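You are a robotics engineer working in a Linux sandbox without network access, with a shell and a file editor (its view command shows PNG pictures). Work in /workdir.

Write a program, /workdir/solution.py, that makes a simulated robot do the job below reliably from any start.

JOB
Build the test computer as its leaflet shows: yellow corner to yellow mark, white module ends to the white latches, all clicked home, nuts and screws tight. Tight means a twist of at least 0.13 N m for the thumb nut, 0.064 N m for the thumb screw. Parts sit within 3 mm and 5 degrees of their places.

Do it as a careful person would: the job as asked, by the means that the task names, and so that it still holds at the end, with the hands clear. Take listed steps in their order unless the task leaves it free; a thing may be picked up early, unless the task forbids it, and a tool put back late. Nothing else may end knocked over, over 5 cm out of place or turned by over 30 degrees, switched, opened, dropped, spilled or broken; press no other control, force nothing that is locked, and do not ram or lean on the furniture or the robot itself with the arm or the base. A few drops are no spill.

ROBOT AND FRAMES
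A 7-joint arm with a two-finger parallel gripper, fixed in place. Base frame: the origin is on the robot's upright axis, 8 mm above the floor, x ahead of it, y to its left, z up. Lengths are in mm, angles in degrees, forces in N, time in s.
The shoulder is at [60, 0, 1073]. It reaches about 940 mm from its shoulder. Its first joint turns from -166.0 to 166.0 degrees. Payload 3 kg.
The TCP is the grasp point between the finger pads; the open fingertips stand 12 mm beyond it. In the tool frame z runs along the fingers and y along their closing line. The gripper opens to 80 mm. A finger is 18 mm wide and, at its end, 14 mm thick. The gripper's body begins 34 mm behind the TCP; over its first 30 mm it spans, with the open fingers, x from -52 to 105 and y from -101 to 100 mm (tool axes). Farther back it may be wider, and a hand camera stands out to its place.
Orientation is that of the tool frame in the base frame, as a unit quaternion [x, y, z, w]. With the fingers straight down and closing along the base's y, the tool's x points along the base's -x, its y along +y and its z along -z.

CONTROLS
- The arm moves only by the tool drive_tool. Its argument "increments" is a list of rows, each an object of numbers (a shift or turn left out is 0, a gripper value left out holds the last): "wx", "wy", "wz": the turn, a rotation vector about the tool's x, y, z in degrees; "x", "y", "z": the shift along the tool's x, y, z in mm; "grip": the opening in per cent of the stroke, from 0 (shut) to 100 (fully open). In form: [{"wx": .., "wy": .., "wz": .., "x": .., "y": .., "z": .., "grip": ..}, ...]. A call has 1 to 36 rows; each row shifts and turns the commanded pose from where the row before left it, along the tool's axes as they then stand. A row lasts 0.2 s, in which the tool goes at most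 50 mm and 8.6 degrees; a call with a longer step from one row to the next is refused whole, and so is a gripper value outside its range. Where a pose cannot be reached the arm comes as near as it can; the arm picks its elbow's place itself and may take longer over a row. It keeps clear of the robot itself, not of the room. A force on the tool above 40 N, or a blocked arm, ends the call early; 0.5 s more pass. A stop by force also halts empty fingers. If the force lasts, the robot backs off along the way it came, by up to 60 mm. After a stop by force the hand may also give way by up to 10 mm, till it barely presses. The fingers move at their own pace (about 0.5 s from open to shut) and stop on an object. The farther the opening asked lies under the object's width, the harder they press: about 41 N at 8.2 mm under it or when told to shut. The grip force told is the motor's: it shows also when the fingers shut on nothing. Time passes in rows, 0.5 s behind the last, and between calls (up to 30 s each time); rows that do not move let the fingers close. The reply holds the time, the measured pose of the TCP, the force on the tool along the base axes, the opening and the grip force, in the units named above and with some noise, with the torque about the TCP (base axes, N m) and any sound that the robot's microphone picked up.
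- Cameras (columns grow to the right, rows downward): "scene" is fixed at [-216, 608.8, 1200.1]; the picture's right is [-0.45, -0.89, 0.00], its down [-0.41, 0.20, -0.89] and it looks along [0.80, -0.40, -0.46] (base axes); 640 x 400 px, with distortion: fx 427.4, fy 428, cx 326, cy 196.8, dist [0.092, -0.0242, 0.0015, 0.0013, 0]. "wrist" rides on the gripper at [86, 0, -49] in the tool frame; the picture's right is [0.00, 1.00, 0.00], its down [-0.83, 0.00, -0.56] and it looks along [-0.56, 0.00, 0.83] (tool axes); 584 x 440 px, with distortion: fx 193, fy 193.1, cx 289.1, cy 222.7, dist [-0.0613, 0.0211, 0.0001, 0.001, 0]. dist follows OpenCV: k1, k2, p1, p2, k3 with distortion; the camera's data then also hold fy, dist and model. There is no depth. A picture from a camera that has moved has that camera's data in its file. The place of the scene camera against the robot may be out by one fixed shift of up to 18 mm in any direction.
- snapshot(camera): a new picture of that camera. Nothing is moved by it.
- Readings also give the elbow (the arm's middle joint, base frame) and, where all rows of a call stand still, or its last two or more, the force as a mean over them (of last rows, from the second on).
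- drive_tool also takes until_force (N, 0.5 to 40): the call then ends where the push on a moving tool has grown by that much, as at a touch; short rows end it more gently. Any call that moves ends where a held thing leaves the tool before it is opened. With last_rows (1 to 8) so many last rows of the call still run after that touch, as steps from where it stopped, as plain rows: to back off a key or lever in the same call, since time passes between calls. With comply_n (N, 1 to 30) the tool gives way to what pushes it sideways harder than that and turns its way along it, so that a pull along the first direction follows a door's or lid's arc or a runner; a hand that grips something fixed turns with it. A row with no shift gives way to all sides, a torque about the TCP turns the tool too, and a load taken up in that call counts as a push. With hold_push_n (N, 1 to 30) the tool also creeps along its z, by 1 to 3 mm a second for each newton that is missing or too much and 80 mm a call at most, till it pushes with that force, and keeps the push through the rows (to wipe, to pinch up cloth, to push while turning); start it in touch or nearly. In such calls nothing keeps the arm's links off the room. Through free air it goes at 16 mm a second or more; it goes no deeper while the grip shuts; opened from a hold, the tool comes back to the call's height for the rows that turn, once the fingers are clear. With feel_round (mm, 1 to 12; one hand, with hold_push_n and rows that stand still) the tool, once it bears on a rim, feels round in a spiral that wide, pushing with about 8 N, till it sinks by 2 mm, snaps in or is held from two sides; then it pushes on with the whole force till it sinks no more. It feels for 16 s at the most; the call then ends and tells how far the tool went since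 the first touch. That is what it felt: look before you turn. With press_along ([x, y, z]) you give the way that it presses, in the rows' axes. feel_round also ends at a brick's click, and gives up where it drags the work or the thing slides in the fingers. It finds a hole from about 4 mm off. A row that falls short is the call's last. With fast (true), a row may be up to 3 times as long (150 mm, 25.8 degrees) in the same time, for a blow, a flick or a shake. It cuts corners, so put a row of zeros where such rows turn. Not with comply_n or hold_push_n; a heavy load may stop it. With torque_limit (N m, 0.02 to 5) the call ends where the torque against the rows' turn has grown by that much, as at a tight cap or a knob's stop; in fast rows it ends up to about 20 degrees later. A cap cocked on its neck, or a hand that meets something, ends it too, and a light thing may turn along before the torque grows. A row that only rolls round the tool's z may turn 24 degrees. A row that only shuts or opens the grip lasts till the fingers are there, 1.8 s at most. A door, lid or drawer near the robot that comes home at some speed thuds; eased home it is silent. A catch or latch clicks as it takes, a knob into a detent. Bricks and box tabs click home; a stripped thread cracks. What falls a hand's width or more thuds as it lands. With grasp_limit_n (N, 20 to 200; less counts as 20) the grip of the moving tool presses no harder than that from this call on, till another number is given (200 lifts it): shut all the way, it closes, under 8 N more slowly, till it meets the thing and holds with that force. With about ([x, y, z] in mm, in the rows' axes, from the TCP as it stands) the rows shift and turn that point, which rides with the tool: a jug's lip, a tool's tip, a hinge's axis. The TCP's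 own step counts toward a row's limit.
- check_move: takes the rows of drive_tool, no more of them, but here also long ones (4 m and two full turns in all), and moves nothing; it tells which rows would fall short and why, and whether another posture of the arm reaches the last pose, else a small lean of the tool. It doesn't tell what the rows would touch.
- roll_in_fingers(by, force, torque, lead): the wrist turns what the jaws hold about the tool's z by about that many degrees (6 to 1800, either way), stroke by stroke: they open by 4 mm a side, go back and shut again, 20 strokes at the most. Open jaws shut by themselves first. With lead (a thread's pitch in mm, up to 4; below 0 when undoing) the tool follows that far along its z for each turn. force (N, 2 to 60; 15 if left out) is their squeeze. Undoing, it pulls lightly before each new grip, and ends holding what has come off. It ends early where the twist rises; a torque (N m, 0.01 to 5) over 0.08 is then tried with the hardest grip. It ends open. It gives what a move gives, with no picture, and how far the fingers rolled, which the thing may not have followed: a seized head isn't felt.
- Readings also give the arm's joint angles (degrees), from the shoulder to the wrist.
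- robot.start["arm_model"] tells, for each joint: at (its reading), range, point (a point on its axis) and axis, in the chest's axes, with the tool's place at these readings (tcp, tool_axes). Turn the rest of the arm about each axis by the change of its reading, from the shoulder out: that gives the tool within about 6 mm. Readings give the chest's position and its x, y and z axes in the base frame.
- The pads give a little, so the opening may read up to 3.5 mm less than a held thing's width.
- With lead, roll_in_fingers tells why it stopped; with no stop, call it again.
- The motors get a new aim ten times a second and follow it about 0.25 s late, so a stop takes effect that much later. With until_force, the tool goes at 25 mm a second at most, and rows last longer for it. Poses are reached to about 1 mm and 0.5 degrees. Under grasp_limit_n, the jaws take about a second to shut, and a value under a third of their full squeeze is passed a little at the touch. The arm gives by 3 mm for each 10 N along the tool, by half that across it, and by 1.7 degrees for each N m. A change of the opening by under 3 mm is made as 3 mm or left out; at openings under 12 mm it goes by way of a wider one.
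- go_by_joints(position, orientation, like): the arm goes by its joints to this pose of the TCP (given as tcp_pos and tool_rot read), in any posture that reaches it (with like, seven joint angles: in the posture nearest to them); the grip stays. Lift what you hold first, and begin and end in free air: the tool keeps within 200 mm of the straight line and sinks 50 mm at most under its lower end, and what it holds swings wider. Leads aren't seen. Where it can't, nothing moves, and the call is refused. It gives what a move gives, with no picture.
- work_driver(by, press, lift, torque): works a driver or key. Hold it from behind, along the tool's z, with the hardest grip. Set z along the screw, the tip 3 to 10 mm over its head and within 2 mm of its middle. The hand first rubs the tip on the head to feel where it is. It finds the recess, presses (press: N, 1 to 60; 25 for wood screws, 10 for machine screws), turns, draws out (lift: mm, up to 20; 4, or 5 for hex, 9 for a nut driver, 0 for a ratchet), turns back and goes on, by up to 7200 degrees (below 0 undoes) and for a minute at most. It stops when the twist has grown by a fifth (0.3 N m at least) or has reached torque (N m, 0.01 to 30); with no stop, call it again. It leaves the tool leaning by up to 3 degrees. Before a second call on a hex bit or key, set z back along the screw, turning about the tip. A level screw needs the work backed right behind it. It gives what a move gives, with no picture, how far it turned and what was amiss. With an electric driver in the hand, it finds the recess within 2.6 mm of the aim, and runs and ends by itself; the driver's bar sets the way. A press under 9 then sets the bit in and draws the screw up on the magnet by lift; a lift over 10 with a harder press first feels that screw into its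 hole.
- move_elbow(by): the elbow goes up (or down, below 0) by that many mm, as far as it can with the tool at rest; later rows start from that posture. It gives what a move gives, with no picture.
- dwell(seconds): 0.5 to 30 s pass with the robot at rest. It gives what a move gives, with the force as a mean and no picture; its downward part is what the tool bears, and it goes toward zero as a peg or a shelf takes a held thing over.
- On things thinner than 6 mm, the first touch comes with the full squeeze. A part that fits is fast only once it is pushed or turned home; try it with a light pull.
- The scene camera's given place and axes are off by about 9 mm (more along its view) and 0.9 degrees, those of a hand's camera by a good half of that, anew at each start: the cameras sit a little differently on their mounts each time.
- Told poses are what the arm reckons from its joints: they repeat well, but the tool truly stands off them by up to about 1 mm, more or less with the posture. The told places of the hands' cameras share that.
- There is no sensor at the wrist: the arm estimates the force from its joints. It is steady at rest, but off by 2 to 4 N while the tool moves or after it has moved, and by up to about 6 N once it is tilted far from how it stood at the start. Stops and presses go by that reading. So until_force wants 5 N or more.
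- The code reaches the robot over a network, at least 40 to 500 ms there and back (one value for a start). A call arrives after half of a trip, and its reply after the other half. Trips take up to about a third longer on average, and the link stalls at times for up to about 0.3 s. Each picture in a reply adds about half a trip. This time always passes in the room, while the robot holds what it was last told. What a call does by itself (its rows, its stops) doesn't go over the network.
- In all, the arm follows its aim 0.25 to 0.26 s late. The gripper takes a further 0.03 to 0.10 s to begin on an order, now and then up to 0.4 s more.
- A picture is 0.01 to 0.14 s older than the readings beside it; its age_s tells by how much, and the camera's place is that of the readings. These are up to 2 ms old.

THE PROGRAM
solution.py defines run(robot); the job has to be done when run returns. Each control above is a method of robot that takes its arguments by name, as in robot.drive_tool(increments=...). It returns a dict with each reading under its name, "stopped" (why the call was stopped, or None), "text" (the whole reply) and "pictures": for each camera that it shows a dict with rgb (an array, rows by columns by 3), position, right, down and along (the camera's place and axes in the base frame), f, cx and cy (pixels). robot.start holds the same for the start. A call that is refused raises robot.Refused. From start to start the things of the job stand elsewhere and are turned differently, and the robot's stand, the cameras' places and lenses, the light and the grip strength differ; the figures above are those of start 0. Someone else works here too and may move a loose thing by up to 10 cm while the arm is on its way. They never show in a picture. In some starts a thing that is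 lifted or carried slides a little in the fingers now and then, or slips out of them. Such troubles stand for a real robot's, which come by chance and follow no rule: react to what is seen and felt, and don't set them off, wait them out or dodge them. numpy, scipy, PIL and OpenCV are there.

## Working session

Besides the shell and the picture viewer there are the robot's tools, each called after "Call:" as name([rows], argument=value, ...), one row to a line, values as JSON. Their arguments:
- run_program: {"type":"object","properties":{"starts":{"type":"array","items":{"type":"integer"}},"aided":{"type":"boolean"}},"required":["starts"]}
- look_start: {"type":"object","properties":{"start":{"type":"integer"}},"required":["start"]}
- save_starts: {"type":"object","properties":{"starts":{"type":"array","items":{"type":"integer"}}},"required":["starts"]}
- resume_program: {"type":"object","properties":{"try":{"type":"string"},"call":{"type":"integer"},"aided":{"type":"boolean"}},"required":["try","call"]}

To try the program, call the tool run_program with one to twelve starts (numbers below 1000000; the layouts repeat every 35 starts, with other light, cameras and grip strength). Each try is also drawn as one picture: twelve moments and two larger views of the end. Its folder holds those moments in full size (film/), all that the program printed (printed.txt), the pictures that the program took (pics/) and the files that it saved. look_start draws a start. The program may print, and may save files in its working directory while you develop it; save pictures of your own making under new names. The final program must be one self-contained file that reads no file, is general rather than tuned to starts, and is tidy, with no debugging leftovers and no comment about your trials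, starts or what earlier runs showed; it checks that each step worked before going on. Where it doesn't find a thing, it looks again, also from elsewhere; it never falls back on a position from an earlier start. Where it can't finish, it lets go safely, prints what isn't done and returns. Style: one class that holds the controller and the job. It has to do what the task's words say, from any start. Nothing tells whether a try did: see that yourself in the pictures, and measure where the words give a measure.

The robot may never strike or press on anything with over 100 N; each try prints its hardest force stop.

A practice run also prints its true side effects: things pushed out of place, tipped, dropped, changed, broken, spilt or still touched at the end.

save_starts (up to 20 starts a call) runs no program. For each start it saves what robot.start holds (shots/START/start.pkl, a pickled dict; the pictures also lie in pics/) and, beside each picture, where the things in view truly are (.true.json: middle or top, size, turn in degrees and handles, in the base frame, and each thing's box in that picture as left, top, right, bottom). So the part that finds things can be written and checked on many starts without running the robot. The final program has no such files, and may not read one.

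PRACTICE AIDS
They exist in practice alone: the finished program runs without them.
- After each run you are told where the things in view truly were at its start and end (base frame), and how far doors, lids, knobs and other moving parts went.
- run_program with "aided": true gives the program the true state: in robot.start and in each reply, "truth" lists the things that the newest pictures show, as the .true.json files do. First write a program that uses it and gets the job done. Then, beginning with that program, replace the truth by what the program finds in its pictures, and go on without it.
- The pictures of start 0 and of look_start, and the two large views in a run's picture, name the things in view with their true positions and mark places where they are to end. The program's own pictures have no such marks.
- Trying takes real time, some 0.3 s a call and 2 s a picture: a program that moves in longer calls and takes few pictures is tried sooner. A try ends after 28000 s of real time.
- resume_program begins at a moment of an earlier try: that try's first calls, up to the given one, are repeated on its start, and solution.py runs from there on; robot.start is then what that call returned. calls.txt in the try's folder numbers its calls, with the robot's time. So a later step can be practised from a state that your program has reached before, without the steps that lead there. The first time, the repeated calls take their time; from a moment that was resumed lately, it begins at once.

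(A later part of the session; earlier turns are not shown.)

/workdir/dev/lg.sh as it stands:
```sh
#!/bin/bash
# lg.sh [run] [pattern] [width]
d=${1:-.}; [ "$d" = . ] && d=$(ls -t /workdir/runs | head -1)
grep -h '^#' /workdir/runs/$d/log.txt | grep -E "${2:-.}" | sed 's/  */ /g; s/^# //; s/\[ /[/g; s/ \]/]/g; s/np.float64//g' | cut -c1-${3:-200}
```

Call:
run_program(starts=[8,22], aided=true)

```text
start 8: the program ran to its end; ended at 320 s after 263 calls; force stops 0; side effects: pc sound is still touched; picture: runs/015_start8/film.png
truly, at the start (base frame, mm): processor middle [505.0, 161.0, 751.0], turned -7.0 degrees; heat sink middle [819.0, 277.0, 756.0], turned -7.0 degrees; thumb nut middle [595.0, 54.0, 744.0], turned -156.0 degrees; thumb nut middle [427.0, 190.0, 744.0], turned -8.0 degrees; cooler fan middle [695.0, 153.0, 743.0], turned -17.0 degrees; long memory module middle [591.0, 276.0, 760.0], turned -31.0 degrees; long memory module middle [613.0, 263.0, 760.0], turned -31.0 degrees; long memory module middle [635.0, 249.0, 760.0], turned -31.0 degrees; long memory module middle [657.0, 236.0, 760.0], turned -31.0 degrees; graphics card middle [271.0, 678.0, 776.0], turned -30.0 degrees; network card middle [237.0, 710.0, 776.0], turned -30.0 degrees; sound card middle [196.0, 728.0, 776.0], turned -30.0 degrees; thumb screw middle [38.0, 556.0, 742.0], turned -159.0 degrees; thumb screw middle [93.0, 590.0, 742.0], turned -67.0 degrees; thumb screw middle [256.0, 537.0, 742.0], turned 179.0 degrees; boot stick middle [622.0, 99.0, 763.0], turned -34.0 degrees
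truly, at the end (base frame, mm): heat sink middle [449.0, 361.0, 786.0], turned 146.0 degrees; thumb nut middle [595.0, 54.0, 744.0], turned -156.0 degrees; thumb nut middle [427.0, 190.0, 744.0], turned -8.0 degrees; cooler fan middle [695.0, 153.0, 743.0], turned -17.0 degrees; long memory module middle [591.0, 276.0, 760.0], turned -31.0 degrees; long memory module middle [613.0, 263.0, 760.0], turned -31.0 degrees; long memory module middle [379.0, 409.0, 779.0], turned -34.0 degrees; long memory module middle [658.0, 236.0, 760.0], turned -31.0 degrees; graphics card middle [271.0, 678.0, 776.0], turned -30.0 degrees; network card middle [237.0, 710.0, 776.0], turned -30.0 degrees; sound card middle [330.0, 530.0, 805.0], turned -34.0 degrees; thumb screw middle [38.0, 556.0, 742.0], turned -159.0 degrees; thumb screw middle [93.0, 590.0, 742.0], turned -67.0 degrees; thumb screw middle [256.0, 537.0, 742.0], turned 179.0 degrees; boot stick middle [622.0, 99.0, 763.0], turned -34.0 degrees; mainboard test frame middle [411.0, 404.0, 782.0], turned -34.0 degrees

start 22: the program crashed; ended at 123 s after 114 calls; force stops 0; side effects: none; picture: runs/015_start22/film.png
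truly, at the start (base frame, mm): processor middle [570.0, 193.0, 755.0], turned -61.0 degrees; heat sink middle [809.0, 273.0, 761.0], turned 80.0 degrees; thumb nut middle [695.0, 190.0, 749.0], turned -93.0 degrees; thumb nut middle [433.0, 227.0, 749.0], turned -43.0 degrees; cooler fan middle [770.0, 165.0, 748.0], turned 159.0 degrees; long memory module middle [645.0, 376.0, 765.0], turned -37.0 degrees; long memory module middle [666.0, 361.0, 765.0], turned -37.0 degrees; long memory module middle [687.0, 345.0, 765.0], turned -37.0 degrees; long memory module middle [707.0, 329.0, 765.0], turned -37.0 degrees; graphics card middle [272.0, 655.0, 781.0], turned -17.0 degrees; network card middle [233.0, 679.0, 780.0], turned -17.0 degrees; sound card middle [188.0, 687.0, 780.0], turned -17.0 degrees; thumb screw middle [217.0, 535.0, 747.0], turned 152.0 degrees; thumb screw middle [285.0, 544.0, 747.0], turned 147.0 degrees; thumb screw middle [345.0, 641.0, 747.0], turned -127.0 degrees; boot stick middle [650.0, 139.0, 767.0], turned -59.0 degrees
truly, at the end (base frame, mm): processor middle [570.0, 193.0, 755.0], turned -61.0 degrees; heat sink middle [809.0, 273.0, 761.0], turned 80.0 degrees; thumb nut middle [695.0, 190.0, 749.0], turned -93.0 degrees; thumb nut middle [433.0, 227.0, 749.0], turned -43.0 degrees; cooler fan middle [770.0, 165.0, 748.0], turned 159.0 degrees; long memory module middle [645.0, 376.0, 765.0], turned -37.0 degrees; long memory module middle [666.0, 361.0, 765.0], turned -37.0 degrees; long memory module middle [687.0, 345.0, 765.0], turned -37.0 degrees; long memory module middle [707.0, 329.0, 765.0], turned -37.0 degrees; graphics card middle [272.0, 655.0, 781.0], turned -17.0 degrees; network card middle [233.0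, 679.0, 780.0], turned -17.0 degrees; sound card middle [188.0, 687.0, 780.0], turned -17.0 degrees; thumb screw middle [217.0, 535.0, 747.0], turned 152.0 degrees; thumb screw middle [285.0, 544.0, 747.0], turned 147.0 degrees; thumb screw middle [345.0, 641.0, 747.0], turned -127.0 degrees; boot stick middle [650.0, 139.0, 767.0], turned -59.0 degrees
Traceback (most recent call last):
  File "solution.py", line 1679, in run
    b = begin(robot); stock(b); B = b.board
                      ~~~~~^^^
  File "solution.py", line 1665, in stock
    b.views += b.survey(); b.take_stock(b.views); say('stock', [(t.kind[:9], round(float(t.merit),2)) for t in b.things[4:]])
                           ~~~~~~~~~~~~^^^^^^^^^
  File "solution.py", line 1368, in take_stock
    self.examine(thing)
    ~~~~~~~~~~~~^^^^^^^
  File "solution.py", line 1415, in examine
    raise RuntimeError(f"the {thing.kind} was not found")
RuntimeError: the heat sink was not found
```

```bash
cd /workdir; dev/lg.sh 015_start8 | grep -v 'close \|board \S* \[\|hover\|CHECKPOINT [a-np-z]' | sed 's/ T \[[^]]*\]//; s/ {}//' | head -120
```

```text
69 t=80 stock [('label fee', 0.88), ('modules i', 1.73), ('stick in ', 1.84), ('cooler fa', 1.57), ('screw sta', 1.29), ('graphics ', 1.24), ('card rack', 1.21), ('sound car', 1.31), ('network c', 0.8
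79 t=91 PLAN processor 0 47 [0. 0. 11.3] ypr [-90. 0. 180.] -> [55. -5. 4.] ypr [0. 0. 0.] 0.1
85 t=100 closed 36.5 30.5 [-0.7, 0.0, -0.5]
88 t=103 in hand processor 0.39 [0. 0. 0.] ypr [0. -0. -0.] ERR [0.3 -0.1 0.4] yaw -7.0 tilt 0 z [808.0, 813.0]
91 t=106 in hand processor 0.39 [0. 0. -0.] ypr [0. -0.1 -0.] ERR [-0.2 0.3 0.] yaw -34.0 tilt 0 z [786.0, 791.0]
93 t=108 CHECKPOINT over processor
94 t=108 in hand processor 0.39 [0.1 0. -0.] ypr [0. -0. -0.] ERR [0.2 0.1 -0.1] yaw -34.0 tilt 0 z [769.0, 774.0]
95 t=110 peg 0 0 [0.3 0.4 -0.2] ypr [0.1 0. -0.2] F [-1.47, -1.2, 0.58] op 36.5
96 t=112 press [0.3 0.4 -0.3] ypr [0.1 -0.1 -0.2] F [-2.29, -2.06, 4.63] op 36.5
97 t=113 eased [0.2 0.4 -0.2] ypr [0.1 0.2 -0.2] F [-0.99, -1.16, -0.09] op 36.5
101 t=117 END processor ERR [-0.4 -0.7 0.1] yaw -34.0 tilt 0 z [761.0, 765.0] board z 756.8
110 t=127 PLAN heat sink 2 27 [-1.1 0. 29.9] ypr [0. -15. 180.] -> [-285. 0. -21.6] ypr [-93.2 0. -0.] 0.5
116 t=140 closed 56.0 31.0 [1.6, 1.3, -0.1]
119 t=142 in hand heat sink 0.44 [0. 0. -0.2] ypr [0. -0. 0.] ERR [0.2 -0.6 -0.] yaw -7.0 tilt 0 z [795.0, 836.0]
122 t=148 in hand heat sink 0.48 [0. 0. -0.] ypr [-0. 0.1 0.] ERR [-0.3 0.2 -0.2] yaw -128.0 tilt 0 z [775.0, 816.0]
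126 t=154 press [-0.2 -0.2 0.3] ypr [-0. -0.2 -0.1] F [-0.67, -2.23, 1.96] op 56.0
131 t=159 END heat sink ERR [-0.4 0.1 -0.3] yaw -127.0 tilt 0 z [735.0, 776.0] board z 756.8
140 t=168 PLAN heat sink 0 74 [0. 0. 31.] ypr [0. 0. 180.] -> [55. -5. 8.4] ypr [180. 0. 0.] 0.0
146 t=176 closed 55.7 31.0 [0.5, 0.4, -1.0]
149 t=178 in hand heat sink 0.48 [-0.1 0. -0.2] ypr [-0. -0.2 0.] ERR [-0.5 0.1 -0.1] yaw -127.0 tilt 0 z [796.0, 837.0]
152 t=182 in hand heat sink 0.51 [0. 0. -0.] ypr [0. 0.1 0.] ERR [-0.1 -0.3 -0.1] yaw 146.0 tilt 0 z [801.0, 843.0]
154 t=184 CHECKPOINT over heat sink
155 t=184 in hand heat sink 0.48 [-0. 0. -0.1] ypr [-0. -0.3 0.] ERR [-0.3 -0.3 -0.2] yaw 146.0 tilt 0 z [789.0, 830.0]
156 t=187 peg 0 0 [0.1 -0. 14.7] ypr [0.3 0.3 -0.2] F [-1.43, -1.26, -2.04] op 55.7
157 t=188 press [0.3 0.9 12.7] ypr [0.3 0.3 -0.2] F [0.25, 1.0, -1.99] op 55.7
158 t=190 press [0.5 0.5 10.7] ypr [0.3 0.3 -0.2] F [-0.15, 0.21, -2.44] op 55.7
159 t=191 press [-0.2 0. 7.7] ypr [0.3 0.3 -0.2] F [0.21, 0.09, -2.49] op 55.7
160 t=193 press [-0.2 -0.1 5.5] ypr [0.3 0.3 -0.2] F [0.04, 0.87, -2.55] op 55.7
161 t=194 press [0. -0.1 2.9] ypr [0.3 0.3 -0.2] F [-0.56, 0.01, -3.38] op 55.7
162 t=195 press [-0.6 0.3 0.2] ypr [0.3 0.2 -0.1] F [-0.43, -0.45, -1.92] op 55.7
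163 t=197 press [-0.6 0.3 0.2] ypr [0.3 0.2 -0.1] F [0.45, -0.48, 3.14] op 55.7
164 t=198 eased [-0.6 0.3 0.3] ypr [0.3 0.3 -0.2] F [-0.54, -0.58, -2.84] op 55.7
168 t=202 END heat sink ERR [-0.4 0.3 -0.2] yaw 146.0 tilt 0 z [765.0, 806.0] board z 756.8
177 t=210 FAIL memory module no grip on the memory module is in reach
186 t=219 PLAN memory module 0 21 [0. 0. 42.2] ypr [-90. 0. 180.] -> [-29. -5. 3.] ypr [0. 0. 0.] 0.0
192 t=227 closed 5.8 30.8 [-1.6, 0.8, -1.0]
195 t=230 in hand memory module 0.39 [-0.1 0. -0.1] ypr [-0. 0. -0.] ERR [-0.1 -0.3 0.2] yaw -31.0 tilt 1 z [801.0, 840.0]
198 t=233 in hand memory module 0.32 [-0.1 0. 0.] ypr [0. -0.2 -0.] ERR [0.4 -0.3 -0.3] yaw -34.0 tilt 2 z [804.0, 843.0]
200 t=236 CHECKPOINT over memory module
201 t=236 in hand memory module 0.31 [-0. 0. 0.] ypr [0. -0.1 -0.] ERR [0.7 -0.6 -0.2] yaw -34.0 tilt 2 z [773.0, 812.0]
202 t=238 end in [0.2 1.5 7.9] ypr [0.1 -0.2 2.1] F [0.12, -1.4, 1.9] op 5.5
203 t=240 end back [0.2 0.4 7.3] ypr [0.1 -0.2 2.5] F [1.16, 1.99, 2.39] op 5.5
204 t=242 level [-0. -0.1 5.6] ypr [-0. 0. -0.1] F [-1.06, -1.37, 6.87] op 5.5
205 t=242 in hand memory module 0.43 [-0. 0. 0.1] ypr [0. -0. -0.] ERR [0.1 -0.3 -0.4] yaw -34.0 tilt 0 z [766.0, 804.0]
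206 t=243 press [0. 0.3 4.3] ypr [-0. -0. -0.] F [-1.68, -2.88, 13.03] op 5.5
207 t=244 press [0.2 0.4 3.4] ypr [0.1 0.1 0.] F [-3.39, -3.5, 19.24] op 5.5
208 t=246 press [0.1 0.5 0.6] ypr [0.1 0.1 0.3] F [1.12, 3.47, 19.68] op 5.5 {'heard': 'snap'}
209 t=247 press [-0.1 0.6 0.2] ypr [-0. 0.1 0.3] F [-2.69, -1.83, 25.87] op 5.5
210 t=249 eased [0. 0.5 0.1] ypr [-0. -0. 0.2] F [-0.78, 0.22, 0.87] op 5.5
214 t=253 END memory module ERR [0.2 -0.3 -0.2] yaw -34.0 tilt 0 z [760.0, 798.0] board z 756.8
223 t=261 PLAN sound card 0 23 [0. 0. 55.] ypr [-90. 0. 180.] -> [-138. 45. 3.] ypr [0. 0. 0.] 0.0
229 t=269 closed 1.4 30.6 [-1.0, -1.1, -0.6]
232 t=271 in hand sound card 0.48 [0.1 -0. -0.] ypr [-0. 0.1 0.] ERR [-0. -0.3 0.1] yaw -30.0 tilt 3 z [801.0, 871.0]
235 t=274 in hand sound card 0.46 [0.2 -0. -0.1] ypr [-0. -0.1 0.] ERR [-0.8 -0.9 -0.3] yaw -34.0 tilt 0 z [835.0, 905.0]
237 t=277 CHECKPOINT over sound card
238 t=277 in hand sound card 0.44 [0.1 -0. -0.] ypr [-0. 0.1 0.] ERR [-0.9 -0.9 0.2] yaw -34.0 tilt 0 z [772.0, 842.0]
239 t=279 end in [0.1 2. 6.6] ypr [0.1 0.1 3.4] F [-0.3, -0.45, -1.18] op 1.4
240 t=281 end back [-0.2 -0.4 6.3] ypr [0.1 0.1 3.6] F [0.51, 1.5, -0.13] op 1.4
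241 t=284 level [-0.3 -0.8 6.6] ypr [0.3 -0. 0.2] F [-3.54, -4.72, 9.53] op 1.4
242 t=284 in hand sound card 0.41 [0.1 -0. -0.] ypr [0. 0. 0.] ERR [-0.3 -0.6 0.2] yaw -34.0 tilt 1 z [766.0, 836.0]
244 t=288 end in [0.1 3.1 6.7] ypr [0.2 0.1 3.3] F [-0.72, -0.68, -1.34] op 1.4
245 t=290 end back [-0.5 0. 6.9] ypr [0.2 0.1 3.3] F [0.76, -0.06, -1.4] op 1.4
246 t=292 level [-0.2 1.1 6.9] ypr [0.1 0.2 0.5] F [-4.97, -6.7, 9.37] op 1.4
247 t=292 in hand sound card 0.41 [0.1 -0. -0.1] ypr [-0. -0.2 0.] ERR [-0.4 -1.4 -0.2] yaw -34.0 tilt 1 z [765.0, 838.0]
249 t=297 end in [-0.5 -0.1 6.7] ypr [0.1 0.1 3.1] F [-1.33, -0.66, -1.64] op 1.4
250 t=298 end back [-0. -1.1 6.6] ypr [0.1 0.2 3.5] F [-0.32, 2.6, -2.44] op 1.4
251 t=301 level [-0.2 -1.1 6.3] ypr [-0.2 0.1 0.4] F [-1.94, -2.49, 7.98] op 1.4
252 t=301 in hand sound card 0.4 [-0. 0. 0.] ypr [0. -0.1 -0.] ERR [-0.1 -0.8 -0.] yaw -35.0 tilt 1 z [765.0, 837.0]
254 t=305 end in [0.7 1.5 7.2] ypr [-0.2 0.3 3.3] F [-2.39, 1.48, 0.36] op 1.4
255 t=307 end back [0.9 -0.7 6.9] ypr [-0.1 0.3 3.4] F [-0.77, 1.14, 0.54] op 1.4
256 t=309 level [0.4 -0.7 7.2] ypr [-0.1 0.1 -0.1] F [-6.65, -3.6, 9.22] op 1.4
257 t=309 in hand sound card 0.31 [-0.1 0. -0.1] ypr [-0. -0.2 -0.] ERR [-0.5 -0.7 0.5] yaw -34.0 tilt 1 z [766.0, 836.0]
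259 t=314 end in [-0.9 1.5 6.6] ypr [-0.1 -0.2 3.4] F [0.43, -0.46, -0.22] op 1.4
260 t=315 end back [-1.1 -0.2 7.4] ypr [-0.1 -0.1 3.6] F [1.74, -0.9, -2.0] op 1.4
261 t=318 level [-1.2 -0.7 6.8] ypr [-0.1 -0.5 0.3] F [-1.71, -6.29, 9.29] op 1.4
262 t=318 in hand sound card 0.31 [0.1 -0. 0.1] ypr [-0. 0. 0.] ERR [-1. -1. 0.3] yaw -34.0 tilt 1 z [766.0, 837.0]
263 t=320 FAIL sound card the sound card did not go into its slot
```

```bash
cd /workdir; wc -l src/*.py dev/*.py; ls; ls tries 2>/dev/null | tail
```

```text
   157 src/a_geom.py
   443 src/b_vision.py
   178 src/c_models.py
   153 src/d_finding.py
    66 src/d_grips.py
   168 src/e_arm.py
   241 src/f_sight.py
   185 src/g_hand.py
     2 src/z_run.py
    63 dev/ba.py
    18 dev/build.py
  1591 dev/built.py
    49 dev/d.py
    15 dev/ed.py
    28 dev/f1.py
     8 dev/f2.py
    38 dev/f3.py
    15 dev/f4.py
    10 dev/f5.py
    59 dev/h_base.py
    11 dev/h_stock.py
     4 dev/h_survey.py
    22 dev/h_x1.py
    14 dev/h_x2.py
    58 dev/m.py
     4 dev/sh.py
    11 dev/t1.py
    28 dev/t2.py
    18 dev/t3.py
    12 dev/t4.py
     9 dev/t5.py
    13 dev/t6.py
    19 dev/t7.py
    20 dev/t8.py
    31 dev/u.py
    50 dev/x0.py
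  3811 total
dev
pics
runs
shots
solution.py
src
start0
v
```

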